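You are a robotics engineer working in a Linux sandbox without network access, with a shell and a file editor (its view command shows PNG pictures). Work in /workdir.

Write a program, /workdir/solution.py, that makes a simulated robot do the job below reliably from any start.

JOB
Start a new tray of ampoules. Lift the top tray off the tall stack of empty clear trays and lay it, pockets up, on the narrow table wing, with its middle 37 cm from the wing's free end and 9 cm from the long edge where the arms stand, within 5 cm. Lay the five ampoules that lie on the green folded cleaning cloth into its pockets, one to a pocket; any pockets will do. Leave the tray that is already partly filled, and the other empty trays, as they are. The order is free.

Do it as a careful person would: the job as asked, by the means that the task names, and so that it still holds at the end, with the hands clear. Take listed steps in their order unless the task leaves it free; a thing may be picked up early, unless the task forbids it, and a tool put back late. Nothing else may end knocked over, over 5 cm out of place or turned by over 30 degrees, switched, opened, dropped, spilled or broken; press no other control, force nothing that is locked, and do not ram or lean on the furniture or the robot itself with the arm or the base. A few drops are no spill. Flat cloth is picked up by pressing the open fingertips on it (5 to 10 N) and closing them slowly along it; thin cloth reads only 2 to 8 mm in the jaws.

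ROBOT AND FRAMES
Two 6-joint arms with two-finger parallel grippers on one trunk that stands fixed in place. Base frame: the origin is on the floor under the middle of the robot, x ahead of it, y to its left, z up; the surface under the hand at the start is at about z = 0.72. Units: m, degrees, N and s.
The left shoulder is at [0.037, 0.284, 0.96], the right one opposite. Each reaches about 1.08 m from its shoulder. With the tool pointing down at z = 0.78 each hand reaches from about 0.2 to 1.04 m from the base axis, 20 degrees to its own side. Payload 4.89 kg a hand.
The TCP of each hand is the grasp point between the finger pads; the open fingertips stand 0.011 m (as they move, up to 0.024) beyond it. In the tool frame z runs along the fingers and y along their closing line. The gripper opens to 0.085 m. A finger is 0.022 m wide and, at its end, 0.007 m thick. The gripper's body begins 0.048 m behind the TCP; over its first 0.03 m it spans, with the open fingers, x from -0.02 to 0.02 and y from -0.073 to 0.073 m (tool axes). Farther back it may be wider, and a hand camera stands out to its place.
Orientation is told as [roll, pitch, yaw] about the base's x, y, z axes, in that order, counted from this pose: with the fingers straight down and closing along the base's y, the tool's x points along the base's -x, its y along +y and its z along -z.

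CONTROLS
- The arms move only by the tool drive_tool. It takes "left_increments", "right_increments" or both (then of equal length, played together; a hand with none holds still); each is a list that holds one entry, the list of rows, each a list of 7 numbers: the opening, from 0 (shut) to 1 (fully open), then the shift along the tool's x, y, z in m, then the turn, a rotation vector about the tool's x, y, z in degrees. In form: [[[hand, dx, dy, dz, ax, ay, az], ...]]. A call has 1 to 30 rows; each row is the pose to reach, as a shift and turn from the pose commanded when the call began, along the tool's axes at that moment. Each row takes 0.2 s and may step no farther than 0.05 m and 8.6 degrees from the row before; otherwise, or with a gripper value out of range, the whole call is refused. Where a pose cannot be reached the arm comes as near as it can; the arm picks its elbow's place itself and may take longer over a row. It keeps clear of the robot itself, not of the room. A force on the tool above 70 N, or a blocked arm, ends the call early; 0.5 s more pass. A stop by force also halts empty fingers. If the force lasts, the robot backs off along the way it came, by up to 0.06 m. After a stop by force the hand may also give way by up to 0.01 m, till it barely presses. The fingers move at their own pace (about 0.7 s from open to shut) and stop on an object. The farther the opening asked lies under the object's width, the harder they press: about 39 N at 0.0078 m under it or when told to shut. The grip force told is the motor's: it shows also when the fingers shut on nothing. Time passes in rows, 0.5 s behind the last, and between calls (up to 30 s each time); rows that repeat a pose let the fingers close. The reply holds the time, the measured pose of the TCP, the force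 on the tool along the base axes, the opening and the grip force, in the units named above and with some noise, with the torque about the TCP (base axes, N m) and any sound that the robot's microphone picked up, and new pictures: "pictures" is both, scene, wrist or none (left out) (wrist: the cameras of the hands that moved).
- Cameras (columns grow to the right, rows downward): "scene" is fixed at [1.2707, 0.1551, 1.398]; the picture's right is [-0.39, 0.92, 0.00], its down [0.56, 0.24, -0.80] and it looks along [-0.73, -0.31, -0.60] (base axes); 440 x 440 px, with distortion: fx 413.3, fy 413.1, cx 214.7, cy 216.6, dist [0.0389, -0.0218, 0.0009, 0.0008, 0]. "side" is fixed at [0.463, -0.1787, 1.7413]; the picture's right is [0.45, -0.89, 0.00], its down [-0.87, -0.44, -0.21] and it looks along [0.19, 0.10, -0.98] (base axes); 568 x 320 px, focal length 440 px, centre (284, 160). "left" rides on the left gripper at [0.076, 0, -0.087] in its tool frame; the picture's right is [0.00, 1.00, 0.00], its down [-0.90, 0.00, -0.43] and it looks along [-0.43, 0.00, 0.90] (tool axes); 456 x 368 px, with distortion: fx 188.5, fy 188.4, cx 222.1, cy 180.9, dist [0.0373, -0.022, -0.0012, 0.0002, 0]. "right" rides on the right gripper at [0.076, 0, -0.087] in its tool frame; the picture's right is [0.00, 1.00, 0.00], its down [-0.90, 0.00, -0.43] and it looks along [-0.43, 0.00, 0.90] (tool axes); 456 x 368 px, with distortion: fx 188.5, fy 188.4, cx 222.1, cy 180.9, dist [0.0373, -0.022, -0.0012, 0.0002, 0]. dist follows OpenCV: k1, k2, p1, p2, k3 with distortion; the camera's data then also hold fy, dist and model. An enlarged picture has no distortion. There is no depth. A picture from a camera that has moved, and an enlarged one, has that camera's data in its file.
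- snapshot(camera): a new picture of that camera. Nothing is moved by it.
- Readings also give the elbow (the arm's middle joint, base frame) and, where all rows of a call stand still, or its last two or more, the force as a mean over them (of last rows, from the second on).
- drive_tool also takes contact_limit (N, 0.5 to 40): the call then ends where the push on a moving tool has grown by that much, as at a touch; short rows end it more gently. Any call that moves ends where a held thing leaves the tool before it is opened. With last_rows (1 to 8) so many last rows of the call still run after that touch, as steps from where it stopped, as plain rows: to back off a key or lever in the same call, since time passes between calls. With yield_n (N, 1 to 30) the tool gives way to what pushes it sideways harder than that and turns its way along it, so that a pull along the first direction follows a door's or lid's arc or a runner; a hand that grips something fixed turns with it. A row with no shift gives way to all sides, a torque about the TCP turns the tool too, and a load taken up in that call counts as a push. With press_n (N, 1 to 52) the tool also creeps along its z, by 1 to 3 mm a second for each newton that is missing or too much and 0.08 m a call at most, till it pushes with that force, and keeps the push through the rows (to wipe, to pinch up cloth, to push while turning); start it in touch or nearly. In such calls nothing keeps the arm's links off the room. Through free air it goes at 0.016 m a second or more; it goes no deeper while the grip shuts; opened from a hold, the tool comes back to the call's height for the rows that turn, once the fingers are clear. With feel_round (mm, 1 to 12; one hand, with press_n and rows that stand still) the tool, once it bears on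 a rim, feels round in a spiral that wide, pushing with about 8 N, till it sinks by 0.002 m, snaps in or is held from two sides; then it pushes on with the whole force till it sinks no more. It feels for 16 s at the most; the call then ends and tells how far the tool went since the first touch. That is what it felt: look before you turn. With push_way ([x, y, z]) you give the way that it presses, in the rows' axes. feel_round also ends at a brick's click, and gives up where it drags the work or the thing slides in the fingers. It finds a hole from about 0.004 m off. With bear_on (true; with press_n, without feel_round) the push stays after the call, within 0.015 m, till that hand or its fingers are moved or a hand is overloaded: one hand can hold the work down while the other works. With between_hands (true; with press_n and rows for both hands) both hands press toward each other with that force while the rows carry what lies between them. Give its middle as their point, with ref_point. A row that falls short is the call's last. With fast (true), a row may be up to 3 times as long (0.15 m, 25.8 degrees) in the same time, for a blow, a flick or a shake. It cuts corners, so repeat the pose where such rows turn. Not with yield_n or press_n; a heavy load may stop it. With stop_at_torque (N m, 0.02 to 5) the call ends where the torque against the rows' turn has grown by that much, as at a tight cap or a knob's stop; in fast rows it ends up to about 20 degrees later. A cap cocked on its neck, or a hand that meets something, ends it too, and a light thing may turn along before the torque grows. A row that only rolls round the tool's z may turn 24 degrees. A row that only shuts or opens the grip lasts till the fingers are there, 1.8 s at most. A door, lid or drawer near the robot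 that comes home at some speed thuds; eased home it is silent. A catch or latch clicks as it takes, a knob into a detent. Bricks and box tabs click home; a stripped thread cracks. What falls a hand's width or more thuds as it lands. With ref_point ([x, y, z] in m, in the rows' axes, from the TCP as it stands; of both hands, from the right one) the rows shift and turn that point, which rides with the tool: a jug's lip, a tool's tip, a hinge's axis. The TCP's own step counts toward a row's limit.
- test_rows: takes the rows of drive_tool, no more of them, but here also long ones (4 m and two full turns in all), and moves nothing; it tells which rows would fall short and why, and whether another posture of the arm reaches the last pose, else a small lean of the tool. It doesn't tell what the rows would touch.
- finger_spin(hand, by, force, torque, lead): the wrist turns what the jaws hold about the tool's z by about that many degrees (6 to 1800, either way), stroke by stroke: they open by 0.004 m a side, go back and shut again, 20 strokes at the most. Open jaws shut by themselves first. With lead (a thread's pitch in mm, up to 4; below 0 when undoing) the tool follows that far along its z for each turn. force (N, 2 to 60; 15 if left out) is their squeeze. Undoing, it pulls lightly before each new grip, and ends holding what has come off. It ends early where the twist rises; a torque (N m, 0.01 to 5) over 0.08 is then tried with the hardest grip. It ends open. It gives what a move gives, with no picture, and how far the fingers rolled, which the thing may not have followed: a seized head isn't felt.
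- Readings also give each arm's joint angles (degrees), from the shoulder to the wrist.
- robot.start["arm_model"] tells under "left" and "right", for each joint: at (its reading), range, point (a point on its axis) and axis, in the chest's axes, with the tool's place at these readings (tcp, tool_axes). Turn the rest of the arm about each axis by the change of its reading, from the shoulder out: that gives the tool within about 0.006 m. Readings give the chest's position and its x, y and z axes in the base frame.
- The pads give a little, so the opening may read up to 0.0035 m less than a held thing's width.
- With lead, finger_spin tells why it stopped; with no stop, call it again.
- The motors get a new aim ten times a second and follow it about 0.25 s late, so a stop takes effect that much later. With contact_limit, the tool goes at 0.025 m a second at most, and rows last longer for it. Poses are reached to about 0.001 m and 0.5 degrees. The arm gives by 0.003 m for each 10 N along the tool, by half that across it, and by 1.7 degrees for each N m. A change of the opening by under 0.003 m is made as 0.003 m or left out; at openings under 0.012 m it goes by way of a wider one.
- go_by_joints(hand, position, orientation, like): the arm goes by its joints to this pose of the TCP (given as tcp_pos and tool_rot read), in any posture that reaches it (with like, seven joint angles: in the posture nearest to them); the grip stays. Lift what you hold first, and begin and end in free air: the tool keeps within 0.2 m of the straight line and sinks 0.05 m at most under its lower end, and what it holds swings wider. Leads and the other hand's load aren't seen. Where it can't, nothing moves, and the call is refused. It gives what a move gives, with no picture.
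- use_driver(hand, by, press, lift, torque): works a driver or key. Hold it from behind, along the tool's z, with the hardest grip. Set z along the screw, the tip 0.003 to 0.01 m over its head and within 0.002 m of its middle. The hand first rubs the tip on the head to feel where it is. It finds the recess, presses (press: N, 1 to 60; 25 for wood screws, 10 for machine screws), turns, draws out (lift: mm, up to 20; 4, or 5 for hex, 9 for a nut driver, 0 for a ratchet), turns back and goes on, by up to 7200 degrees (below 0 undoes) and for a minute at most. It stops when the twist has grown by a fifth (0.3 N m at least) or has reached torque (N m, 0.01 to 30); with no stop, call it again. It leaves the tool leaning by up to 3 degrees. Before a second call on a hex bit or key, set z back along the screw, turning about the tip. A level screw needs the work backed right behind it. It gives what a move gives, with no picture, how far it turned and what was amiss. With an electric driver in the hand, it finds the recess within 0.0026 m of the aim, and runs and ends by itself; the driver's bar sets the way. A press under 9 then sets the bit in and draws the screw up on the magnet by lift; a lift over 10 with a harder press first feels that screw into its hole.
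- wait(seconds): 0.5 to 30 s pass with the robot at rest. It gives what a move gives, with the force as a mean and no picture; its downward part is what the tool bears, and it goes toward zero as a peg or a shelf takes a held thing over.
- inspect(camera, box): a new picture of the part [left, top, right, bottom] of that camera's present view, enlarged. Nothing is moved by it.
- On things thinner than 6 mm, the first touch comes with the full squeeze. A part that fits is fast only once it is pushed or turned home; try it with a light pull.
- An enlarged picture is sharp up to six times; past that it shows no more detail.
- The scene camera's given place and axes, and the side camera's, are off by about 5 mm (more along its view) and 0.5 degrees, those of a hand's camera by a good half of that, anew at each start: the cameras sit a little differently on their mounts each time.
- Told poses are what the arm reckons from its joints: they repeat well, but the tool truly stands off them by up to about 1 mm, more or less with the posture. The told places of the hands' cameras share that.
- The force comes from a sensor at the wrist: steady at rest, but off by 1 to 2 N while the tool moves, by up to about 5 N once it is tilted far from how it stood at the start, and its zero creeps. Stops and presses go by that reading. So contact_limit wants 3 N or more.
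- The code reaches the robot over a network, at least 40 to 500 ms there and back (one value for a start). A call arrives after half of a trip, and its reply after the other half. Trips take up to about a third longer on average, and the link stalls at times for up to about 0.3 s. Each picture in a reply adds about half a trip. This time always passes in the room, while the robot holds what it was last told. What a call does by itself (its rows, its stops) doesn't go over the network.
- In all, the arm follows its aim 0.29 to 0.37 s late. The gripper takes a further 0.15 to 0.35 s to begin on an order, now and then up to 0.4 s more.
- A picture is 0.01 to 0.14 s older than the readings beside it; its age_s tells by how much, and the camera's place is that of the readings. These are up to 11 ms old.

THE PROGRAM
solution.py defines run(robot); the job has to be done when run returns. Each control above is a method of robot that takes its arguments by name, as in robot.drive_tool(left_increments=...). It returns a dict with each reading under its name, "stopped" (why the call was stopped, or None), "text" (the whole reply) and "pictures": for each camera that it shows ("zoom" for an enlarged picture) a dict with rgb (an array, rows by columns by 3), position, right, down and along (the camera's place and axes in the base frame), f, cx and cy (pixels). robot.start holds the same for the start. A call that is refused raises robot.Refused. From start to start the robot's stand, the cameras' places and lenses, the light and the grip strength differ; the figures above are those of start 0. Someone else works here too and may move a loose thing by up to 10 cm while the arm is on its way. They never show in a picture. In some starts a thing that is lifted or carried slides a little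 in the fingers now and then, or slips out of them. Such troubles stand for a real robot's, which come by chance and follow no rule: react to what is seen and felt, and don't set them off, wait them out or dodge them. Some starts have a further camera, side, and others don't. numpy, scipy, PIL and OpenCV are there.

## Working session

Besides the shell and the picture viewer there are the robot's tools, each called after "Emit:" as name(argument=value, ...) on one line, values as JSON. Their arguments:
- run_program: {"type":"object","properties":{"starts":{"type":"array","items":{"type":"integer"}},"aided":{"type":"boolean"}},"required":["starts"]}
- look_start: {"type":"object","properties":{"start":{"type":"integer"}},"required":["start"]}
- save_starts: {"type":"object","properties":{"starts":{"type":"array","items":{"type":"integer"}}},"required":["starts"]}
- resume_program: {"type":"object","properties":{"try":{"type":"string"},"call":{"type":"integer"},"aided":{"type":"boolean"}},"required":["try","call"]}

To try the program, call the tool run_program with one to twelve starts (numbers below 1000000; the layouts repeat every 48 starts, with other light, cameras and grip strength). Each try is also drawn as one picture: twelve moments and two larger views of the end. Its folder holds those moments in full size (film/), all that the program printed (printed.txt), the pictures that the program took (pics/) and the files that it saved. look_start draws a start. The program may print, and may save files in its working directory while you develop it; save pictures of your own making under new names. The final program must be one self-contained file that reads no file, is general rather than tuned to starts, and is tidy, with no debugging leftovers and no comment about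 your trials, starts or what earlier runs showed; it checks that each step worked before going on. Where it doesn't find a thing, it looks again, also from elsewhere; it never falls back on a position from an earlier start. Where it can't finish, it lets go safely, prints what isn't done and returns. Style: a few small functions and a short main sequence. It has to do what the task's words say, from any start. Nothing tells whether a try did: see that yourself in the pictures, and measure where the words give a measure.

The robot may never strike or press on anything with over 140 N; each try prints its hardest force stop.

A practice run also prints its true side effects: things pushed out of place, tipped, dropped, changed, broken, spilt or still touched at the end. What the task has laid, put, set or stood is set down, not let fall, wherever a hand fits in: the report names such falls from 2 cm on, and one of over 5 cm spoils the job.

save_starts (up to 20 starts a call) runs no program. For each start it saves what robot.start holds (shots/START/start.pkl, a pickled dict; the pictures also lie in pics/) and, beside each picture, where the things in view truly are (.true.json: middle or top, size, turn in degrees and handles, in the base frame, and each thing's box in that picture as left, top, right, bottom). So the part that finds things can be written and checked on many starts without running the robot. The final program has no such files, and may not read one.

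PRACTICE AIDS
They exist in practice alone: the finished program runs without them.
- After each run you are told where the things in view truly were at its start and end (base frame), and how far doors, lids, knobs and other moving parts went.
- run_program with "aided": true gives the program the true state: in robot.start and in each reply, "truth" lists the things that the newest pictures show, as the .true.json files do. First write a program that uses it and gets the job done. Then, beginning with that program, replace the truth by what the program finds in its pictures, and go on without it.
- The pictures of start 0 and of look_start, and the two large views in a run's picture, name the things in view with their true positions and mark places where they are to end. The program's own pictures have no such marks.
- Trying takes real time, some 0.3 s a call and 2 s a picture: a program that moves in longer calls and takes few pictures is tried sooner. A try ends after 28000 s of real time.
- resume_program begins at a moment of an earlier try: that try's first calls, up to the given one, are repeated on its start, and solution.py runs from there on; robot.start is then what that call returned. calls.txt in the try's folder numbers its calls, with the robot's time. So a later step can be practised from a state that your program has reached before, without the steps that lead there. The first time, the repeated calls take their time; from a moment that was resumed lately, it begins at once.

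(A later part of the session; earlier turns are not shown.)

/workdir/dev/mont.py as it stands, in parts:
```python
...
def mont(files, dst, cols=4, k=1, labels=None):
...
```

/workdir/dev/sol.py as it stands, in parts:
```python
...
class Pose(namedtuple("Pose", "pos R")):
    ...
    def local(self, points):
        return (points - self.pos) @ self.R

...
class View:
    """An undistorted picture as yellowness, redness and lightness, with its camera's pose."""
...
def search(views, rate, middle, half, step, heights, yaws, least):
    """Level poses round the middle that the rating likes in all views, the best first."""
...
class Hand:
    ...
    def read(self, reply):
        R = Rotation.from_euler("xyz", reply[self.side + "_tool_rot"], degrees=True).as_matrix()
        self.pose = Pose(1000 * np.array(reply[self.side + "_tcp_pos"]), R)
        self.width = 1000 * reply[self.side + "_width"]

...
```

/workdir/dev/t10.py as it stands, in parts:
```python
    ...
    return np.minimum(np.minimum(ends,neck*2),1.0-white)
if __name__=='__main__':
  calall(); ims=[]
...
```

View /workdir/runs/016_start4/film.png

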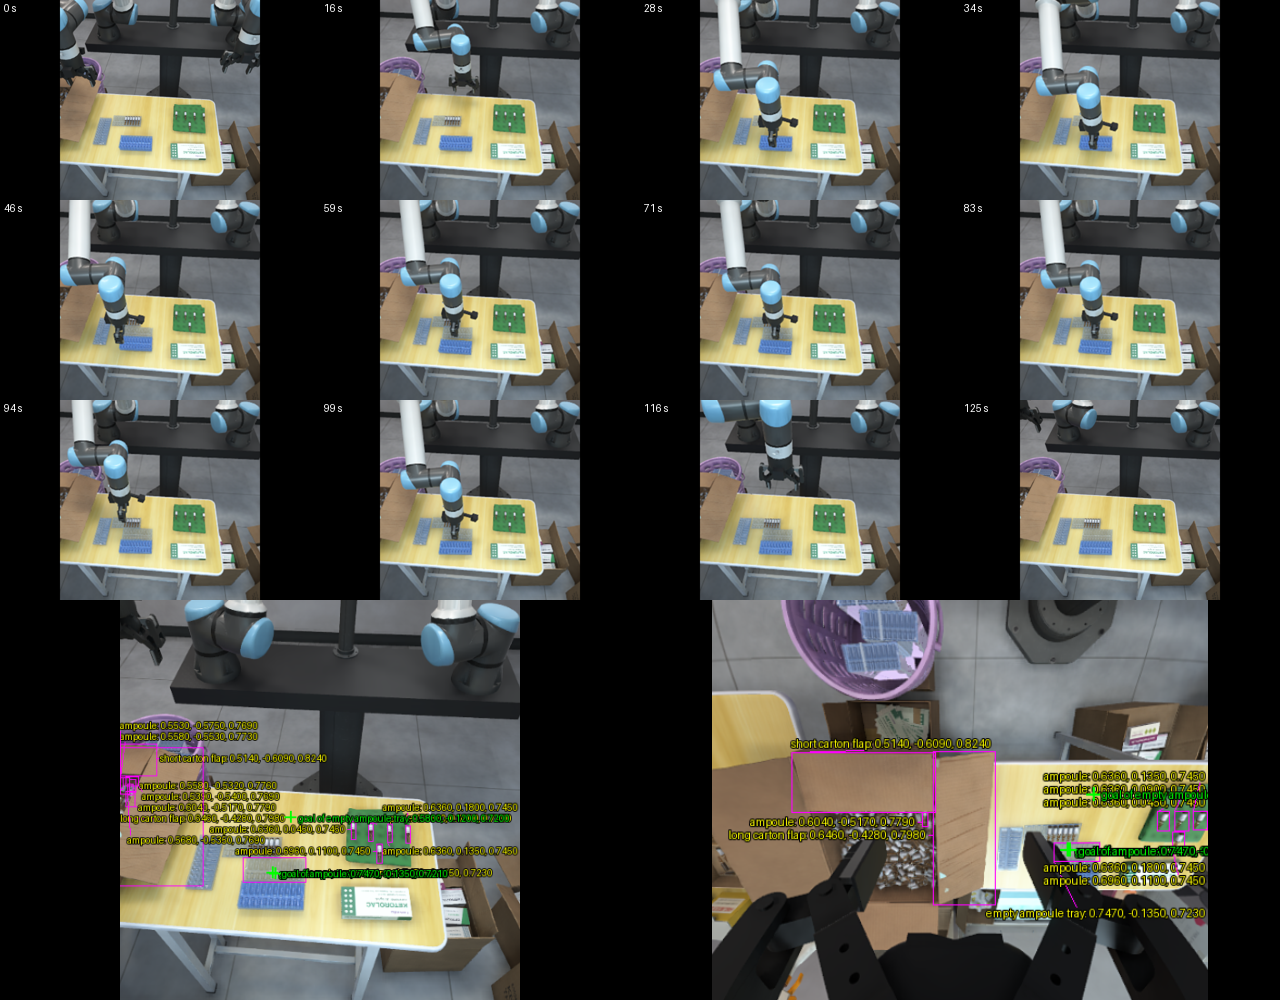

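```bash
cd /workdir; grep -v best_fit runs/016_start4/log.txt | sed -n '12,75p' | cut -c1-200; echo; grep -v ' V[0-9]*$' runs/016_start5/log.txt | sed -n '12,80p' | cut -c1-200
```

```text
  22.2 #11   r 13 rows open 85 -> [ 743.6 -184.3  856.3] [-0.2, -0.2, -88.0] w 85.1 gf 0.0 F [0.0, 0.6, -0.5]  
  22.2 #12 V4
  24.2 #13   r 4 rows open 85 -> [ 828.7 -181.1  856.2] [-0.2, -0.2, -87.9] w 85.1 gf 0.0 F [0.3, 0.5, -0.4]  
  24.2 #14 V5
  24.2 #14 measure_trays -> [<804.4 -127.8 774.5|0.2 -3.8 2.2>]
  24.2 #14 look_at_tray -> [<804.4 -127.8 774.5|0.2 -3.8 2.2>, [V4, V5]]
  24.2 #14 find_stack -> [<804.4 -127.8 774.5|0.2 -3.8 2.2>, [<674.3 -195.0 739.0|0.0 0.0 2.0>, <740.0 -300.0 739.0|0.0 0.0 -90.0>, <676.6 -262.9 739.0|0.0 0.0 2.0>]]
  24.2 #14 move_tray [right, <804.4 -127.8 774.5|0.2 -3.8 2.2>, <590.0 -122.0 720.0|0.0 0.0 0.0>]
  28.1 #15   r 3 rows open 72 -> [ 802.  -127.9  814.8] [3.6, 0.1, -87.9] w 72.4 gf 0.1 F [-0.2, 0.5, -0.2]  
  31.4 #16   r 13 rows open 72 -> [ 804.1 -128.3  789.4] [3.6, 0.1, -87.9] w 72.0 gf 0.0 F [0.7, 1.1, 0.5] lim 
  33.9 #17   r 2 rows open 54 -> [ 804.2 -128.3  789.7] [3.6, 0.1, -87.9] w 59.9 gf 20.9 F [0.7, 1.2, 0.7]  
  35.0 #18   r 2 rows open 54 -> [ 802.3 -128.7  802. ] [3.6, 0.1, -87.9] w 59.9 gf 21.5 F [0.5, 1.0, -1.8]  
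  36.0 #19   r 1 rows open 54 -> [ 802.3 -128.7  802. ] [3.6, 0.1, -87.9] w 59.9 gf 21.0 F [0.6, 0.9, -1.8]  
  37.6 #20   r 19 rows open 54 -> [ 755.4 -126.7  801.6] [3.3, 0.1, -88.4] w 54.0 gf 0.0 F [0.4, 0.4, -0.6]  STOP stopped in row 5 (right hand): the held thing left the tool; the commanded pose is now
  40.9 #22   r 2 rows open 70 -> [ 755.5 -126.8  801.6] [3.2, 0.1, -88.4] w 70.0 gf 0.1 F [0.3, 0.4, -0.5]  
  42.5 #23   r 4 rows open 70 -> [ 753.9 -126.9  826.6] [3.2, 0.1, -88.4] w 70.0 gf 0.0 F [0.5, 0.8, -0.8]  
  42.5 #23 move_tray -> <756.3 -126.8 740.0|0.1 -3.2 1.6>
  43.9 #24   r 3 rows open 85 -> [ 703.5 -183.   820.8] [0.1, 0.1, -88.3] w 84.8 gf 0.2 F [0.2, 0.2, -1.7]  
  43.9 #25 V6
  45.9 #26   r 4 rows open 85 -> [ 788.4 -180.5  820.9] [-0.1, 0.1, -88.3] w 84.8 gf 0.0 F [-0.3, -0.5, -0.4]  
  45.9 #27 V7
  45.9 #27 measure_trays -> [<803.7 -127.7 768.0|0.1 -2.8 3.7>, <733.7 -133.6 726.8|-0.1 -0.5 0.5>]
  45.9 #27 look_at_tray -> [<733.7 -133.6 726.8|-0.1 -0.5 0.5>, [V6, V7]]
  45.9 #27 necks_ahead -> True
  45.9 #27 find_tray -> <733.7 -133.6 726.8|-0.1 -0.5 0.5>
  45.9 #27 move_tray [right, <733.7 -133.6 726.8|-0.1 -0.5 0.5>, <590.0 -122.0 720.0|0.0 0.0 0.0>]
  49.5 #28   r 4 rows open 72 -> [ 733.4 -132.9  767. ] [0.5, -0.3, -89.4] w 72.0 gf 0.0 F [-0.4, 0.2, -0.2]  
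  53.0 #29   r 13 rows open 72 -> [ 733.5 -133.2  742.5] [0.5, -0.3, -89.5] w 72.0 gf 0.2 F [0.6, 1.0, 2.2] lim 
  54.6 #30   r 2 rows open 54 -> [ 733.6 -132.8  746.4] [0.3, -0.2, -89.5] w 56.9 gf 4.8 F [-1.9, 0.8, 10.3]  
  55.8 #31   r 2 rows open 54 -> [ 732.9 -134.5  749. ] [0.8, -0.2, -89.5] w 54.0 gf 0.0 F [0.0, 0.4, -0.5]  
  57.8 #32   r 2 rows open 70 -> [ 732.9 -134.5  749. ] [0.8, -0.2, -89.5] w 70.0 gf 0.0 F [0.1, 0.4, -0.3]  
  59.5 #33   r 4 rows open 70 -> [ 732.8 -134.4  774.4] [0.8, -0.2, -89.5] w 70.0 gf 0.1 F [0.1, 0.4, -1.4]  
  59.5 #33 move_tray -> <733.1 -134.6 740.0|-0.2 -0.8 0.5>
  61.1 #34   r 4 rows open 85 -> [ 680.3 -189.5  821.6] [-0.1, 0.4, -89.6] w 85.1 gf 0.0 F [-0.3, 0.3, -0.2]  
  61.1 #35 V8
  63.0 #36   r 4 rows open 85 -> [ 764.7 -188.2  821.6] [-0.2, 0.3, -89.5] w 85.1 gf 0.1 F [0.0, 0.9, -1.2]  
  63.0 #37 V9
  63.0 #37 measure_trays -> [<735.5 -133.9 726.9|-0.0 -0.2 2.8>]
  63.0 #37 look_at_tray -> [<735.5 -133.9 726.9|-0.0 -0.2 2.8>, [V8, V9]]
  63.0 #37 necks_ahead -> True
  63.0 #37 find_tray -> <735.5 -133.9 726.9|-0.0 -0.2 2.8>
  63.0 #37 move_tray [right, <735.5 -133.9 726.9|-0.0 -0.2 2.8>, <590.0 -122.0 720.0|0.0 0.0 0.0>]
  66.4 #38   r 4 rows open 72 -> [ 735.7 -133.9  767. ] [0.2, 0.2, -87.1] w 72.0 gf 0.1 F [-0.2, 0.9, -0.5]  
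  69.9 #39   r 13 rows open 72 -> [ 736.2 -133.7  742.7] [0.2, 0.2, -87.1] w 72.4 gf 0.2 F [0.9, 0.4, 1.3] lim 
  71.4 #40   r 2 rows open 54 -> [ 736.2 -133.6  746.5] [0.1, 0.2, -87.1] w 56.3 gf 3.4 F [-1.1, 0.3, 7.8]  
  74.1 #41   r 2 rows open 70 -> [ 735.9 -133.5  747.1] [0.1, 0.2, -87.1] w 70.4 gf 0.0 F [-0.2, 0.4, -0.5]  
  75.7 #42   r 4 rows open 70 -> [ 735.6 -133.6  767. ] [0.1, 0.2, -87.1] w 70.4 gf 0.1 F [0.7, 1.0, -1.3]  
  75.7 #42 move_tray -> <736.2 -133.5 740.0|0.2 -0.1 2.9>
  77.3 #43   r 4 rows open 85 -> [ 684.4 -190.7  821.9] [0.0, -0.2, -87.1] w 85.1 gf 0.0 F [0.6, 0.7, -0.8]  
  77.3 #44 V10
  79.2 #45   r 4 rows open 85 -> [ 769.8 -186.1  821.6] [-0.1, -0.2, -87.1] w 85.1 gf 0.1 F [0.2, 1.0, -0.9]  
  79.2 #46 V11
  79.2 #46 measure_trays -> [<737.8 -133.8 726.9|-0.2 -0.4 3.2>]
  79.2 #46 look_at_tray -> [<737.8 -133.8 726.9|-0.2 -0.4 3.2>, [V10, V11]]
  79.2 #46 necks_ahead -> True
  79.2 #46 find_tray -> <737.8 -133.8 726.9|-0.2 -0.4 3.2>
  79.2 #46 move_tray [right, <737.8 -133.8 726.9|-0.2 -0.4 3.2>, <590.0 -122.0 720.0|0.0 0.0 0.0>]
  82.6 #47   r 4 rows open 72 -> [ 737.8 -133.5  766.7] [0.4, -0.1, -86.7] w 72.4 gf 0.1 F [0.8, 0.6, -0.2]  
  86.0 #48   r 13 rows open 72 -> [ 738.1 -133.6  742.8] [0.4, -0.1, -86.7] w 72.4 gf 0.3 F [1.0, 0.6, 1.2] lim 
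  87.8 #49   r 2 rows open 54 -> [ 738.3 -133.2  746.6] [0.3, -0.1, -86.7] w 56.3 gf 4.5 F [-1.5, 1.0, 9.6]  
  90.3 #50   r 2 rows open 70 -> [ 737.7 -133.1  747. ] [0.3, -0.1, -86.7] w 70.4 gf 0.1 F [0.5, 0.4, -0.8]  
  91.9 #51   r 4 rows open 70 -> [ 737.2 -133.5  767.3] [0.3, -0.1, -86.7] w 70.4 gf 0.1 F [0.5, 0.6, -1.0]  
  91.9 #51 move_tray -> <738.4 -133.2 740.0|-0.1 -0.3 3.3>
  93.5 #52   r 4 rows open 85 -> [ 687.5 -190.7  821. ] [0.3, -0.1, -86.7] w 85.1 gf 0.0 F [1.0, 0.7, -0.3]  

  27.2 #16 best_fit -> [<714.3 -198.5 719.1|-5.8 -6.9 7.9>, 0.67]
  27.2 #16 best_fit -> [<681.9 -171.6 728.8|1.3 -2.0 -87.0>, 0.46]
  27.2 #16 best_fit -> [<686.5 -235.3 730.1|-2.4 -7.4 -88.4>, 0.51]
  27.2 #16 best_fit -> [<681.8 -160.8 723.1|3.8 -2.4 -86.3>, 0.43]
  27.2 #16 measure_trays -> [<856.6 -129.3 774.1|0.2 -3.5 1.8>]
  27.2 #16 look_at_tray -> [<856.6 -129.3 774.1|0.2 -3.5 1.8>, [V5, V6]]
  27.2 #16 find_stack -> [<856.6 -129.3 774.1|0.2 -3.5 1.8>, [<788.0 -304.0 739.0|0.0 0.0 -90.0>, <722.3 -199.0 739.0|0.0 0.0 2.0>]]
  27.2 #16 move_tray [right, <856.6 -129.3 774.1|0.2 -3.5 1.8>, <638.0 -126.0 720.0|0.0 0.0 0.0>]
  30.9 #17   r 3 rows open 72 -> [ 853.4 -129.1  814.3] [3.6, 0.1, -88.1] w 72.5 gf 0.1 F [-0.4, 0.0, 0.4]  
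  34.3 #18   r 13 rows open 72 -> [ 855.5 -129.4  789.2] [3.5, 0.1, -88.0] w 72.0 gf 0.0 F [0.4, -0.4, -0.4] lim 
  36.6 #19   r 2 rows open 54 -> [ 855.5 -129.4  789.4] [3.6, 0.1, -88.1] w 60.0 gf 17.4 F [0.6, -0.3, -0.2]  
  37.9 #20   r 2 rows open 54 -> [ 854.4 -129.3  801.4] [3.6, 0.1, -88.1] w 60.0 gf 17.5 F [0.4, -0.6, -0.9]  
  38.9 #21   r 1 rows open 54 -> [ 854.4 -129.4  801.4] [3.6, 0.1, -88.1] w 60.0 gf 17.6 F [0.5, -0.7, -0.7]  
  40.7 #22   r 20 rows open 54 -> [ 789.4 -128.4  801.3] [2.6, -0.1, -88.6] w 53.1 gf 0.1 F [-0.4, -0.3, -0.1]  STOP stopped in row 6 (right hand): the held thing left the tool; the commanded pose is 
  44.0 #24   r 2 rows open 70 -> [ 789.1 -128.4  801.3] [2.5, -0.1, -88.6] w 70.4 gf 0.1 F [-0.5, -0.3, 0.2]  
  45.6 #25   r 4 rows open 70 -> [ 788.  -128.3  825.9] [2.5, -0.1, -88.6] w 70.4 gf 0.1 F [-0.3, 0.2, 0.1]  
  45.6 #25 move_tray -> <789.8 -128.4 740.0|-0.1 -2.5 1.4>
  47.1 #26   r 3 rows open 85 -> [ 733.  -180.8  821.5] [0.1, 0.0, -88.6] w 85.1 gf 0.0 F [-0.2, -0.2, 0.4]  
  49.0 #28   r 4 rows open 85 -> [ 817.7 -178.9  821.6] [0.0, -0.1, -88.5] w 85.1 gf 0.0 F [-0.4, -0.3, 0.0]  
  49.0 #29 best_fit -> [<726.8 -226.9 729.7|0.2 -2.3 2.3>, 0.58]
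  49.0 #29 measure_trays -> []
  49.0 #29 look_at_tray -> [None, [V7, V8]]
  54.2 #30   r 13 rows open 85 -> [ 774.4  -98.6 1049.8] [0.1, 0.2, 0.0] w 85.1 gf 0.0 F [-0.3, -0.4, -0.3]  
  56.6 #32   r 4 rows open 85 -> [ 734.3  -18.7 1049.5] [0.1, 0.1, -0.1] w 85.1 gf 0.2 F [0.4, -0.8, -0.6]  
  59.6 #34   r 6 rows open 85 -> [ 754.5 -178.6 1050.1] [0.1, 0.2, -0.1] w 85.1 gf 0.1 F [0.1, -0.1, 0.1]  
  63.7 #36   r 12 rows open 85 -> [ 449.6 -450.1 1079.7] [0.1, 0.1, -0.1] w 85.1 gf 0.0 F [-0.2, -0.1, 0.3]  
```

```bash
cd /workdir; cat dev/mont.py; cat > dev/lv.py <<'E'
"""helpers to look at logged views"""
import pickle, cv2, numpy as np, sys, importlib
sys.path.insert(0,'/workdir/dev')
import sol
from sol import *
from mont import mont
def load(run):
    return pickle.load(open(f'/workdir/runs/{run}/views.pkl','rb'))
def rgb(v): return cv2.imdecode(v[0]['rgb'],1)
def V(v):
    p=dict(v[0]); p['rgb']=rgb(v); return View(p,Pose(*v[1]))
def bgr(v): return rgb(v)[...,::-1].copy()
def f(v):
    if v is None: return 'None'
    return '<%.1f %.1f %.1f|%.1f %.1f %.1f>' % (*v.pos, *Rotation.from_matrix(v.R).as_euler('xyz', degrees=True))
def show(items,dst='/workdir/view/a.png',cols=3,k=1):
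    ims=[bgr(load(r)[n]) for r,n in items]
    h=max(i.shape[0] for i in ims); w=max(i.shape[1] for i in ims)
    ims=[cv2.copyMakeBorder(i,0,h-i.shape[0],0,w-i.shape[1],0) for i in ims]
    mont(ims,dst,cols,k,[f'{r} V{n}' for r,n in items])
E
cd dev; python -c "
from lv import *
show([('016_start5',7),('016_start5',8),('016_start5',9),('016_start4',6),('016_start4',7),('016_start4',13)],k=0.8)
print([bgr(v).shape for v in load('016_start5')])
"
```

```text
import sys, cv2, numpy as np
def mont(files, dst, cols=4, k=1, labels=None):
    ims=[]
    for i,f in enumerate(files):
        im=cv2.imread(f) if isinstance(f,str) else f
        if im is None: continue
        im=cv2.resize(im,None,fx=k,fy=k,interpolation=cv2.INTER_CUBIC if k>1 else cv2.INTER_AREA)
        if labels: cv2.putText(im,str(labels[i]),(4,18),0,0.6,(0,0,255),2)
        ims.append(im)
    h=max(i.shape[0] for i in ims); w=max(i.shape[1] for i in ims)
    rows=(len(ims)+cols-1)//cols
    M=np.zeros((rows*h,cols*w,3),np.uint8)
    for i,im in enumerate(ims):
        M[i//cols*h:i//cols*h+im.shape[0], i%cols*w:i%cols*w+im.shape[1]]=im
    cv2.imwrite(dst,M)
[(373, 456, 3), (373, 456, 3), (373, 456, 3), (373, 456, 3), (373, 456, 3), (373, 456, 3), (373, 456, 3), (373, 456, 3), (373, 456, 3), (373, 456, 3), (373, 456, 3), (373, 456, 3)]
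```

View /workdir/view/a.png

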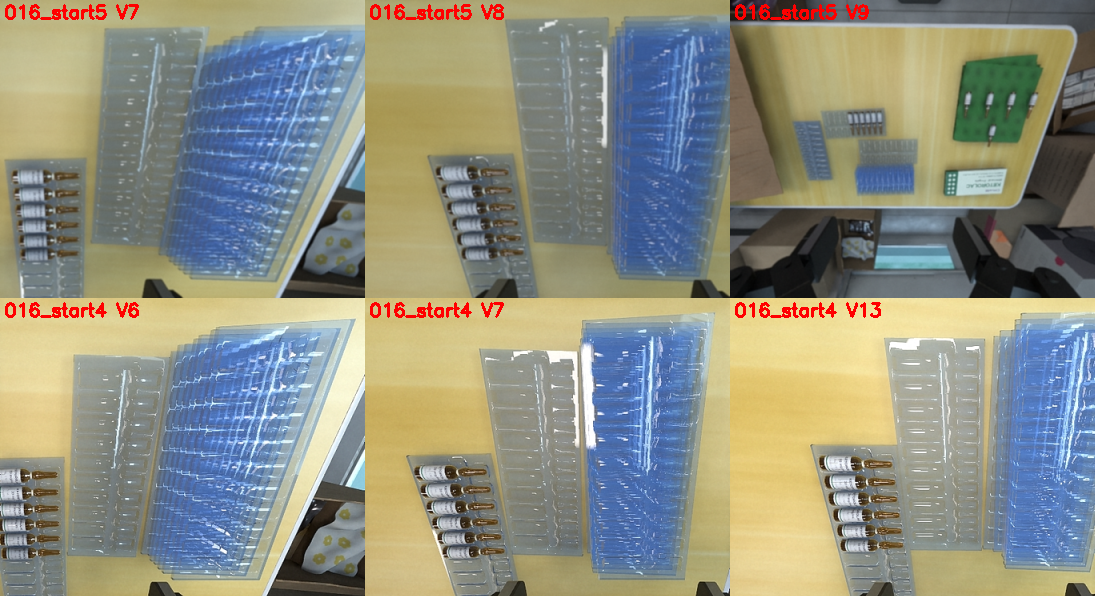

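```bash
cd /workdir; cat > dev/amp.py <<'E'
import sys,re,numpy as np
from scipy.spatial.transform import Rotation as Ro
def poses(s): return [np.array([float(x) for x in m.replace('|',' ').split()]) for m in re.findall(r'<([^<>]*)>',s)]
def rel(t,a):
    R=Ro.from_euler('xyz',t[3:],degrees=True).as_matrix(); A=Ro.from_euler('xyz',a[3:],degrees=True).as_matrix()
    p=(a[:3]-t[:3])@R; ax=A[:,0]@R
    return '(%.1f %.1f %.1f p%.1f y%.0f)'%(*p,-np.degrees(np.arcsin(ax[2])),np.degrees(np.arctan2(ax[1],ax[0])))
for run in sys.argv[1:]:
    print('==',run)
    for l in open(f'/workdir/runs/{run}/log.txt'):
        h=l[:12]
        if 'look_into_tray ->' in l:
            P=poses(l.split('->',1)[1])
            print(h,'TRAY',np.round(P[0],1).tolist() if P else None,' '.join(rel(P[0],a) for a in sorted(P[1:],key=lambda a:a[1])))
        elif 'move_ampoule [' in l: print(h,'  move',re.findall(r'<[^<>]*>',l)[0],l.split(',')[-1].strip())
        elif 'pose_in_hand' in l: print(h,'     hand',re.findall(r'<[^<>]*>',l)[0])
        elif 'STOP' in l or 'SOUND' in l: print(l[:190].rstrip())
E
python dev/amp.py 016_start2 | head -48;  python dev/amp.py 016_start7
```

```text
== 016_start2
  46.3 #22   r 9 rows open 54 -> [594.  -74.1 743.2] [0.2, -0.1, -89.9] w 60.0 gf 20.4 F [0.1, 0.5, 0.7] lim STOP stopped in row 9 (right hand): the force on the tool changed by as much as w
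  69.3 #36 l TRAY [593.4, -75.3, 726.0, -0.1, -0.3, 0.0] 
  78.5 #42 m   move <636.4 94.6 745.2|0.0 -0.0 -0.0> -58.50]
  92.0 #47 p      hand <10.1 0.0 -20.7|0.1 0.1 -0.0>
  92.0 #48 p      hand <10.1 -0.1 -20.7|0.1 0.1 -0.1>
 104.6 #58 l TRAY [593.0, -75.1, 726.4, -0.1, -0.3, -0.0] (1.5 -57.2 -1.4 p-2.6 y-8)
 104.6 #58 m   move <594.5 -132.3 725.1|-0.1 -2.9 -7.9> -58.50]
 111.0 #60   l 11 rows open 23 -> [ 584.6 -131.2  750.3] [-0.2, -0.1, -7.8] w 23.6 gf 0.0 F [0.0, 0.5, 1.8] lim STOP stopped in row 11 (left hand): the force on the tool changed by as much a
 119.4 #67 l TRAY [593.3, -75.2, 726.0, -0.0, -0.4, -0.1] (1.4 -59.0 -0.5 p-0.4 y-1)
 128.3 #73 m   move <636.4 139.8 744.9|0.0 -0.5 -0.4> -32.50]
 147.4 #78 p      hand <9.3 -0.4 -21.8|-0.1 -0.5 -0.1>
 147.4 #79 p      hand <10.1 -0.1 -21.9|-0.1 -1.2 -0.0>
 160.0 #89 l TRAY [593.1, -75.4, 726.0, 0.0, -0.5, -0.0] (1.4 -58.8 -0.2 p-0.3 y-1) (-0.3 -31.9 1.1 p10.2 y-0)
 160.0 #89 m   move <592.8 -107.3 727.1|-0.9 9.7 -0.3> -32.50]
 175.7 #94 p      hand <10.1 0.0 -23.1|-1.0 9.7 0.2>
 175.7 #95 p      hand <10.0 -0.1 -23.2|-1.0 9.7 0.1>
 188.0 #105  TRAY [593.9, -74.2, 726.1, 0.1, -0.5, -0.1] (1.3 -58.4 -0.1 p-0.5 y0) (-0.8 -32.4 1.1 p10.2 y-0)
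 188.0 #105    move <593.0 -106.6 727.1|-0.0 9.7 -0.4> -32.50]
 203.7 #110       hand <9.9 0.0 -22.6|-0.2 9.6 0.2>
 203.7 #111       hand <9.8 -0.3 -22.6|-0.2 9.4 0.1>
 216.0 #121  TRAY [593.6, -74.4, 725.9, 0.1, -0.6, -0.2] (1.4 -58.3 -0.2 p-0.3 y0) (-0.4 -31.6 1.0 p10.3 y-0)
 216.0 #121    move <593.1 -106.0 726.8|-0.0 9.7 -0.4> -32.50]
 228.1 #126       hand <9.9 -0.7 -23.3|-0.2 9.5 0.2>
 228.1 #127       hand <11.0 -0.3 -23.6|-0.3 8.9 -0.0>
 240.8 #137  TRAY [593.8, -72.9, 726.0, 0.1, -0.6, -0.4] (1.4 -58.7 -0.2 p-0.2 y0) (-0.9 -31.7 1.0 p10.7 y-0)
 240.8 #137    move <592.7 -104.6 726.9|-0.0 10.1 -0.4> -32.50]
 252.0 #142       hand <9.9 -0.7 -23.3|-0.2 10.0 -0.2>
 252.0 #143       hand <10.6 -0.0 -23.5|-0.2 9.5 -0.3>
 264.7 #153  TRAY [593.6, -72.8, 726.1, 0.1, -0.6, -0.4] (1.3 -58.6 -0.0 p-0.1 y-0) (-1.4 -31.6 1.4 p10.6 y0)
 264.7 #153    move <592.0 -104.4 727.4|-0.0 10.0 -0.1> -32.50]
 280.3 #158       hand <9.9 0.0 -22.9|-0.2 10.1 0.1>
 280.3 #159       hand <9.9 -0.0 -23.0|-0.2 10.2 0.1>
 292.7 #169  TRAY [593.2, -72.8, 726.2, 0.1, -0.7, -0.5] (1.4 -58.5 0.1 p0.2 y-0) (-0.4 -31.9 1.3 p10.6 y-0)
 292.7 #169    move <592.5 -104.7 727.4|-0.1 9.9 -0.7> -32.50]
 303.9 #174       hand <9.6 -0.5 -22.5|-0.3 9.8 0.2>
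 303.9 #175       hand <9.9 -0.1 -22.7|-0.3 9.9 0.1>
 316.4 #185  TRAY [593.5, -72.7, 726.2, 0.1, -0.7, -0.5] (1.3 -58.2 0.2 p0.3 y-0) (-0.3 -32.4 1.5 p10.8 y-0)
 316.4 #185    move <592.9 -105.1 727.6|-0.1 10.1 -0.9> -32.50]
 331.9 #190       hand <10.0 -0.6 -23.0|-0.3 10.0 -0.0>
 331.9 #191       hand <10.0 0.1 -23.1|-0.3 9.8 -0.2>
 344.5 #201  TRAY [593.5, -72.1, 726.1, 0.1, -0.7, -0.6] (1.5 -58.4 -0.1 p0.1 y0) (-0.4 -32.0 1.2 p10.7 y0)
 344.5 #201    move <592.8 -104.1 727.2|-0.0 10.0 -0.4> -32.50]
 360.3 #206       hand <9.6 0.0 -23.1|-0.2 10.1 0.0>
 360.3 #207       hand <10.3 -0.1 -23.3|-0.3 9.8 -0.1>
 372.9 #217  TRAY [593.5, -72.2, 726.0, 0.1, -0.7, -0.6] (1.4 -58.4 0.1 p0.3 y-0) (-0.9 -32.1 1.2 p10.4 y-0)
 372.9 #217    move <592.3 -104.3 727.1|-0.0 9.7 -0.6> -32.50]
 384.4 #222       hand <9.6 -0.2 -23.1|-0.4 9.8 -0.0>
== 016_start7
  50.0 #22   r 9 rows open 54 -> [690.3 -74.  742.5] [0.1, -0.1, -90.2] w 60.0 gf 25.1 F [-0.2, 0.2, 1.3] lim STOP stopped in row 9 (right hand): the force on the tool changed by as much as
  69.7 #31   l 17 rows open 85 -> [ 804.3  -11.1 1047.4] [-0.3, -0.4, 0.1] w 85.3 gf 0.2 F [-0.1, -0.1, 0.6]   SOUND left hand out of reach, approached as far as the arm can: row 16 (row 16:
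  75.7 #36 l TRAY [690.5, -74.3, 726.3, -0.2, 0.0, -0.2] 
  86.0 #42 m   move <736.5 95.7 745.7|-0.0 0.8 -0.0> -58.50]
 100.5 #47 p      hand <9.6 -1.2 -21.2|-0.3 0.7 -0.0>
 100.5 #48 p      hand <13.6 -0.3 -21.6|-0.1 -12.8 -0.8>
 115.3 #58 l TRAY [690.6, -74.2, 726.1, -0.2, 0.0, -0.2] (-2.0 -58.1 1.3 p10.0 y1)
 115.3 #58 m   move <688.4 -132.3 727.6|-0.8 10.0 0.8> -58.50]
 127.9 #63 p      hand <9.7 -0.2 -23.4|-0.6 9.8 0.2>
 127.9 #64 p      hand <10.1 0.1 -23.5|-0.7 10.7 -0.3>
 142.0 #74 l TRAY [685.6, -72.7, 726.4, -0.2, 0.0, 1.1] (0.8 -58.4 0.3 p-0.8 y0)
 152.3 #80 m   move <736.6 140.8 745.0|0.0 -0.1 -0.5> -32.50]
 167.0 #85 p      hand <9.5 -0.4 -21.4|-0.2 -0.1 0.1>
 167.0 #86 p      hand <9.9 0.0 -21.4|-0.2 -0.1 -0.1>
 181.2 #96 l TRAY [685.7, -72.7, 726.4, -0.3, 0.1, 1.2] (0.7 -58.2 -0.0 p-1.1 y0) (0.4 -32.7 0.2 p-1.7 y-1)
 191.5 #102    move <796.6 160.8 745.4|-0.0 0.4 -0.3> -6.50]
 206.3 #107       hand <9.0 -0.5 -21.5|-0.1 0.7 -0.2>
 206.3 #108       hand <9.0 0.1 -21.6|-0.1 0.4 -0.3>
 220.5 #118  TRAY [685.6, -72.6, 726.4, -0.3, 0.1, 1.2] (0.7 -58.1 0.3 p-1.1 y0) (0.4 -32.6 0.5 p-1.7 y-1) (1.7 -6.3 0.1 p-0.2 y-0)
 230.9 #124    move <736.6 185.7 745.0|0.0 -0.3 -0.3> 19.50]
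 245.6 #129       hand <9.1 -0.6 -21.4|-0.2 -0.2 -0.1>
 245.6 #130       hand <6.7 0.2 -20.7|-0.2 7.7 -0.2>
 252.1 #134   l 4 rows open 4 -> [676.5 -52.9 751.7] [0.2, -7.6, 1.3] w 10.5 gf 27.6 F [0.0, -0.4, 1.0] lim STOP stopped in row 4 (left hand): the force on the tool changed by as much as was
 261.6 #141  TRAY [685.8, -72.8, 726.2, -0.3, 0.1, 1.2] (0.8 -58.5 -0.3 p-1.2 y0) (0.6 -32.9 -0.5 p-1.5 y-1) (1.7 -6.4 -0.7 p-0.7 y0) (3.3 19.7 1.4 p-4.3 y1)
 271.9 #147    move <736.8 230.5 744.8|-0.0 -0.3 0.2> 45.50]
 287.8 #152       hand <8.7 -0.1 -21.5|-0.0 -0.3 0.1>
 287.8 #153       hand <9.2 0.5 -21.5|0.0 -0.3 -0.2>
 301.8 #163  TRAY [685.7, -72.6, 726.2, -0.3, 0.1, 1.2] (0.8 -58.1 0.2 p-1.2 y1) (0.4 -32.6 0.4 p-1.5 y-1) (1.6 -6.3 0.1 p-0.3 y0) (3.3 19.7 1.7 p-4.0 y1) (1.0 45.7 0.0 p-0.8 y-0)
```

```bash
cd /workdir; python dev/amp.py 016_start1 | cut -c1-200| head -42;  python dev/amp.py 016_start3 | cut -c1-200 | head -30; grep -n -A28 '128.3 #73 move_ampoule' runs/016_start2/log.txt | cut -c1-170
```

```text
== 016_start1
  47.3 #20   r 19 rows open 54 -> [689.6 -73.3 801.3] [0.2, -0.1, -90.0] w 51.5 gf 0.0 F [-0.1, 0.1, -0.4]  STOP stopped in row 19 (right hand): the held thing left the tool; the commanded p
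  68.0 #29   l 17 rows open 85 -> [ 799.7  -12.5 1054.2] [-0.3, -0.3, -0.1] w 85.1 gf 0.1 F [-0.6, 0.5, -0.1]   SOUND left hand out of reach, approached as far as the arm can: row 16 (row 16
  74.5 #34 l TRAY [685.2, -75.2, 726.5, -0.2, -0.2, 1.4] 
  85.6 #40 m   move <736.5 94.4 745.4|-0.0 0.2 -0.2> -58.50]
 100.6 #45 p      hand <10.0 -0.9 -21.9|-0.0 0.2 0.1>
 100.6 #46 p      hand <9.9 -0.3 -21.9|0.0 -0.6 0.0>
 116.1 #56 l TRAY [685.3, -75.2, 726.5, -0.2, -0.2, 1.4] (-0.6 -57.6 1.2 p9.7 y-0)
 116.1 #56 m   move <686.1 -132.8 727.9|0.1 9.5 1.1> -58.50]
 130.0 #61 p      hand <9.9 -1.2 -23.3|-0.0 9.5 -0.1>
 130.0 #62 p      hand <10.5 0.2 -23.4|0.0 9.2 -0.0>
 145.6 #72 l TRAY [685.4, -73.1, 726.3, -0.2, -0.3, 1.1] (-0.0 -58.3 0.2 p-0.3 y0)
 156.3 #78 m   move <736.5 139.4 745.5|0.0 -0.2 -0.1> -32.50]
 171.8 #83 p      hand <9.7 -0.7 -21.5|0.1 -0.1 0.1>
 171.8 #84 p      hand <10.1 -0.1 -21.5|0.1 -0.5 0.2>
 187.0 #94 l TRAY [685.1, -73.1, 726.5, -0.1, -0.4, 1.1] (-0.0 -58.2 0.3 p0.2 y0) (0.9 -32.1 0.6 p-1.1 y1)
 198.1 #100    move <796.4 159.5 745.7|-0.0 0.1 -0.3> -6.50]
 213.5 #105       hand <9.8 -0.8 -22.2|-0.1 0.1 -0.0>
 213.5 #106       hand <10.2 -0.4 -22.2|-0.1 1.5 -1.1>
 228.6 #116  TRAY [685.2, -73.1, 726.5, -0.1, -0.4, 1.1] (-0.0 -58.4 0.3 p-0.3 y0) (0.8 -32.2 0.3 p-1.0 y1) (-0.0 -6.3 0.4 p-1.1 y0)
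 239.5 #122    move <736.4 184.6 745.6|0.0 -0.4 -0.2> 19.50]
 255.0 #127       hand <10.4 -1.3 -21.9|-0.1 -0.2 0.3>
 255.0 #128       hand <5.6 -0.6 -22.0|-0.4 15.7 -0.9>
 270.9 #138  TRAY [686.2, -75.3, 726.3, -0.1, -0.5, 4.1] (1.8 -58.5 -0.2 p-0.3 y0) (0.9 -32.2 0.1 p-0.7 y1) (-0.3 -6.3 0.1 p-1.1 y0) (0.2 19.4 0.2 p-2.0 y-1)
 282.1 #144    move <736.5 229.4 745.6|-0.0 -0.3 -0.0> 45.50]
 299.0 #149       hand <10.3 0.4 -20.2|-0.2 -0.3 -0.3>
 299.0 #150       hand <10.4 0.2 -20.3|-0.2 -0.4 -0.2>
 313.9 #160  TRAY [686.5, -75.4, 726.4, -0.1, -0.5, 4.1] (1.5 -58.4 -0.0 p0.1 y0) (0.8 -32.2 0.1 p-1.0 y1) (-0.3 -6.4 0.3 p-1.3 y0) (0.1 19.3 0.3 p-1.6 y-1) (-0.3 44.6 1.4 p9.6 y0)
 313.9 #160    move <683.0 -30.9 727.7|0.3 9.1 4.1> 45.50]
 327.7 #165       hand <9.6 0.4 -22.8|0.2 9.3 -0.2>
 327.7 #166       hand <9.1 0.1 -22.8|0.2 9.8 -0.1>
 334.8 #170   l 4 rows open 4 -> [668.5 -33.  752.9] [-0.1, -9.9, 4.7] w 10.6 gf 19.3 F [-1.0, 0.1, 2.4] lim STOP stopped in row 4 (left hand): the force on the tool changed by as much as wa
 344.7 #177  TRAY [686.2, -77.0, 726.4, -0.1, -0.6, 4.2] (1.8 -58.6 -0.4 p-0.1 y0) (1.0 -32.4 -0.3 p-1.3 y1) (-0.1 -6.4 -0.1 p-0.8 y-0) (0.2 19.7 -0.3 p-1.5 y-0) (-1.0 45.1 1.2 p10.4 y0)
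 344.7 #177    move <681.9 -32.1 727.5|0.4 9.8 4.3> 45.50]
 357.6 #182       hand <10.0 0.0 -23.2|0.6 9.9 -0.0>
 357.6 #183       hand <10.0 -0.2 -23.2|0.5 10.3 -0.1>
 372.8 #193  TRAY [686.6, -76.2, 726.4, -0.1, -0.6, 4.2] (1.8 -58.4 -0.1 p0.1 y0) (0.9 -32.3 0.1 p-0.4 y0) (-0.2 -6.3 0.3 p-0.9 y-0) (0.0 19.5 0.2 p-1.0 y-0) (-1.1 45.1 1.6 p10.6 y-1)
 372.8 #193    move <682.2 -31.3 727.9|0.3 10.0 3.2> 45.50]
 386.4 #198       hand <10.1 -0.2 -22.7|0.3 10.1 0.0>
 386.4 #199       hand <9.5 0.0 -22.6|0.3 10.4 -0.1>
 401.6 #209  TRAY [686.7, -76.4, 726.4, -0.1, -0.6, 4.2] (1.7 -58.6 -0.2 p0.0 y-0) (0.7 -32.6 0.0 p-0.3 y-0) (-0.3 -6.5 -0.0 p-0.6 y-0) (0.2 19.3 0.1 p-1.3 y-1) (-0.7 45.3 1.1 p10.4 y-0)
 401.6 #209    move <682.7 -31.3 727.4|0.3 9.8 4.0> 45.50]
== 016_start3
  43.6 #22   r 9 rows open 54 -> [ 690.1 -121.8  742.8] [0.0, 0.2, -89.7] w 60.0 gf 24.1 F [0.4, 0.0, 0.7] lim STOP stopped in row 9 (right hand): the force on the tool changed by as much as
  60.8 #31   l 18 rows open 85 -> [ 784.2  -32.6 1060.5] [-0.1, -0.3, 0.0] w 85.2 gf 0.0 F [-0.1, 0.3, 0.4]   SOUND left hand out of reach, approached as far as the arm can: row 16 (row 16:
  65.6 #36 l TRAY [690.8, -120.4, 726.5, -0.1, 0.0, -0.3] 
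  73.6 #42 m   move <737.0 45.5 744.8|0.0 -0.7 -0.0> -58.50]
  86.8 #47 p      hand <10.6 -0.1 -20.1|0.1 -0.5 0.1>
  86.8 #48 p      hand <10.4 0.1 -20.1|0.1 0.5 0.1>
  98.4 #58 l TRAY [690.6, -120.4, 726.5, -0.1, -0.1, -0.3] (-1.0 -59.2 1.1 p9.9 y-0)
  98.4 #58 m   move <689.3 -179.6 727.7|-0.1 9.8 -0.7> -58.50]
 109.5 #63 p      hand <9.9 0.4 -23.6|-0.1 10.2 0.1>
 109.5 #64 p      hand <10.0 -0.0 -23.7|-0.1 10.8 -0.3>
 121.4 #74 l TRAY [692.3, -121.1, 726.6, -0.1, -0.2, -2.1] (-0.7 -59.3 0.9 p10.0 y2)
 121.4 #74 m   move <689.4 -180.3 727.6|-0.9 9.8 -0.4> -58.50]
 132.7 #79 p      hand <10.2 -0.1 -23.1|-0.7 9.8 0.2>
 132.7 #80 p      hand <10.7 0.3 -23.3|-0.8 9.8 -0.2>
 144.7 #90 l TRAY [691.9, -121.2, 726.3, 0.0, -0.2, -1.8] (0.0 -58.4 -0.3 p-1.3 y0)
 152.6 #96 m   move <736.9 90.4 745.4|0.0 -0.4 -0.1> -32.50]
 170.1 #101       hand <10.2 -0.0 -20.3|0.1 -0.3 -0.0>
 170.1 #102       hand <12.1 0.6 -20.4|0.1 -2.4 0.2>
 181.6 #112  TRAY [691.8, -121.3, 726.4, 0.0, -0.3, -1.8] (-0.0 -56.7 -1.3 p-1.7 y-7) (-1.1 -32.6 1.0 p10.8 y-0)
 181.6 #112    move <690.0 -178.0 725.1|-0.0 -2.0 -9.3> -58.50]
 187.1 #114   l 11 rows open 23 -> [ 679.7 -176.2  752.9] [-0.2, 0.2, -9.1] w 22.8 gf 0.0 F [0.5, -0.1, 1.5] lim STOP stopped in row 9 (left hand): the force on the tool changed by as much a
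 195.2 #121  TRAY [692.0, -119.8, 726.4, 0.0, -0.4, -2.0] (-0.0 -56.8 -1.5 p-1.4 y-8) (-0.7 -32.2 0.6 p10.4 y-2)
 195.2 #121    move <690.0 -176.6 724.9|-0.0 -1.8 -9.9> -58.50]
 201.4 #123   l 11 rows open 23 -> [ 680.2 -175.1  752.9] [0.0, -0.1, -9.9] w 22.8 gf 0.0 F [0.1, -0.2, 1.8] lim STOP stopped in row 10 (left hand): the force on the tool changed by as much
 209.5 #130  TRAY [691.6, -119.6, 726.4, 0.0, -0.5, -2.0] (-0.1 -58.4 -0.1 p-0.4 y-0) (-0.4 -31.6 1.0 p10.4 y-3)
 209.5 #130    move <690.1 -151.2 727.4|-0.5 9.9 -5.3> -32.50]
 225.1 #135       hand <9.4 0.2 -23.0|-0.5 9.9 -0.0>
 225.1 #136       hand <9.2 0.2 -23.1|-0.4 9.7 0.3>
 236.5 #146  TRAY [691.7, -118.1, 726.4, 0.0, -0.6, -2.0] (-0.1 -56.6 -1.3 p-1.5 y-7) (-0.4 -32.2 1.0 p10.7 y-1)
133: 128.3 #73 move_ampoule [left, <636.4 139.8 744.9|0.0 -0.5 -0.4>, <593.3 -75.2 726.0|-0.0 -0.4 -0.1>, -32.50]
134- 131.5 #74   l 4 rows open 23 -> [626.6 140.3 789. ] [0.1, 0.0, -0.3] w 23.1 gf 0.1 F [-0.1, 0.2, 0.6]  
135- 134.6 #75   l 11 rows open 23 -> [627.1 140.1 766.8] [0.1, 0.0, -0.3] w 23.1 gf 0.2 F [0.4, -0.1, 0.1] lim 
136- 140.7 #76   l 2 rows open 4 -> [627.1 140.2 766.7] [0.1, 0.0, -0.3] w 10.4 gf 10.0 F [0.4, -0.4, 0.0]  
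137- 142.1 #77   l 3 rows open 4 -> [626.9 140.1 778.6] [0.1, 0.0, -0.3] w 10.4 gf 9.7 F [0.1, 0.5, -0.5]  
138- 147.4 #78   l 22 rows open 4 -> [ 585.1 -107.2  778. ] [0.2, 0.0, -0.3] w 10.4 gf 9.9 F [1.2, 0.6, -0.3]  
139- 147.4 #78 pose_in_hand [left, <9.3 -0.4 -21.8|-0.1 -0.5 -0.1>]
140- 147.4 #79 V23
141- 147.4 #79 best_fit -> [<595.2 -107.3 756.1|0.1 -1.2 -0.3>, 0.99]
142- 147.4 #79 pose_in_hand -> <10.1 -0.1 -21.9|-0.1 -1.2 -0.0>
143- 147.4 #80 V24
144- 149.4 #81   l 2 rows open 4 -> [ 583.9 -107.2  778. ] [0.3, 1.1, -0.3] w 10.4 gf 10.1 F [0.3, 0.2, 0.1]  
145- 150.9 #82   l 3 rows open 4 -> [ 583.7 -107.1  759.9] [0.3, 1.1, -0.3] w 10.4 gf 10.2 F [0.7, 0.2, 0.2]  
146- 152.5 #83   l 4 rows open 4 -> [ 583.8 -107.4  753.1] [0.3, 1.1, -0.3] w 10.4 gf 10.4 F [0.4, 0.1, -0.2] lim 
147- 154.2 #84   l 2 rows open 16 -> [ 583.8 -107.3  753.1] [0.3, 1.1, -0.3] w 15.6 gf 0.1 F [0.5, 0.0, -0.2]  
148- 155.7 #85   l 3 rows open 16 -> [ 583.6 -107.2  767.8] [0.3, 1.1, -0.3] w 15.6 gf 0.0 F [1.0, 0.0, -0.7]  
149- 155.7 #85 move_ampoule -> None
150- 157.8 #86   l 6 rows open 85 -> [661.7 -55.7 787.5] [0.3, 0.3, 0.1] w 85.2 gf 0.0 F [0.0, 0.1, 0.3]  
151- 157.8 #87 V25
152- 160.0 #88   l 5 rows open 85 -> [601.7 -96.6 788.1] [0.3, 0.3, 0.1] w 85.2 gf 0.0 F [0.4, 1.3, 1.1]  
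153- 160.0 #89 V26
154- 160.0 #89 best_fit -> [<594.5 -134.2 725.8|0.0 -0.8 -1.0>, 0.94]
155- 160.0 #89 best_fit -> [<592.8 -107.3 727.1|-0.9 9.7 -0.3>, 0.97]
156- 160.0 #89 best_fit -> [<675.2 -154.5 726.4|-0.1 -3.3 4.2>, 0.81]
157- 160.0 #89 best_fit -> [<672.1 -102.5 726.7|-0.1 -2.6 2.9>, 0.91]
158- 160.0 #89 best_fit -> [<674.8 -141.5 726.1|-0.1 -2.6 3.2>, 0.89]
159- 160.0 #89 best_fit -> [<671.6 -89.5 726.4|-0.1 -2.3 2.7>, 0.93]
160- 160.0 #89 best_fit -> [<673.8 -128.5 726.3|-0.1 -2.3 3.3>, 0.91]
161- 160.0 #89 best_fit -> [<673.2 -115.5 726.3|-0.1 -2.8 3.2>, 0.90]
```

```bash
cd /workdir/dev; cat > inh.py <<'E'
from lv import *
import re,glob
def poses(s): return [np.array([float(x) for x in m.replace('|',' ').split()]) for m in re.findall(r'<([^<>]*)>',s)]
def P(a): return Pose(a[:3],Rotation.from_euler('xyz',a[3:],degrees=True).as_matrix())
def inhand(run):
    L=open(f'/workdir/runs/{run}/log.txt').read().split('\n'); out=[]
    for i,l in enumerate(L):
        if 'pose_in_hand [' in l:
            j=max(k for k in range(i) if ' rows open' in L[k])
            m=re.search(r'-> \[([^\]]*)\] \[([^\]]*)\]',L[j]); hand=P(np.array([*map(float,m[1].split()),*map(float,m[2].split(','))]))
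            n=int(L[i+1].split('V')[-1]); res=[x for x in L[i+2:i+6] if 'pose_in_hand ->' in x][0]
            out.append((n,hand,P(poses(l)[0]),P(poses(res)[0])))
    return out
if __name__=='__main__':
  for run in sys.argv[1:]:
    D=load(run)
    for n,hand,exp,got in inhand(run):
        if exp.R[2,0]<-0.1: continue
        T=D[n][2]
        a=[t for t in T if 'ampoule'==t['name']] if T else []
        best=min(a,key=lambda t:np.linalg.norm(np.array(t['middle'])*1000-hand.pos))
        print(run,n,f(exp),f(got),'true',np.round(hand.local(np.array(best['middle'])*1000),1),{k:v for k,v in best.items() if k not in('name','middle','box')})
E
python inh.py 016_start1 016_start2 016_start3 016_start7 2>&1 | cut -c1-260
```

```text
Traceback (most recent call last):
  File "/workdir/dev/inh.py", line 21, in <module>
    best=min(a,key=lambda t:np.linalg.norm(np.array(t['middle'])*1000-hand.pos))
  File "/workdir/dev/inh.py", line 21, in <lambda>
    best=min(a,key=lambda t:np.linalg.norm(np.array(t['middle'])*1000-hand.pos))
                                                    ~^^^^^^^^^^
KeyError: 'middle'
```

```bash
cd /workdir/dev; python -c "
from lv import *
D=load('016_start7')
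for t in D[15][2][:4]: print(t)
"
```

```text
{'name': 'empty ampoule tray', 'centre': [0.69, -0.075, 0.723], 'size': [0.142, 0.06, 0.007], 'yaw': -90.0, 'tilt': 0, 'foot_top_z': [0.72, 0.727]}
{'name': 'narrow table wing', 'top': [0.79, -0.03, 0.72], 'size': [0.6, 0.34], 'yaw': -90.0}
{'name': 'ampoule', 'centre': [0.691, -0.131, 0.756], 'size': [0.01, 0.05, 0.011], 'yaw': -90.0, 'tilt': 2, 'foot_top_z': [0.751, 0.762]}
{'name': 'empty ampoule tray', 'top': [0.69, -0.075, 0.721], 'size': [0.128, 0.052], 'yaw': -90.0}
```

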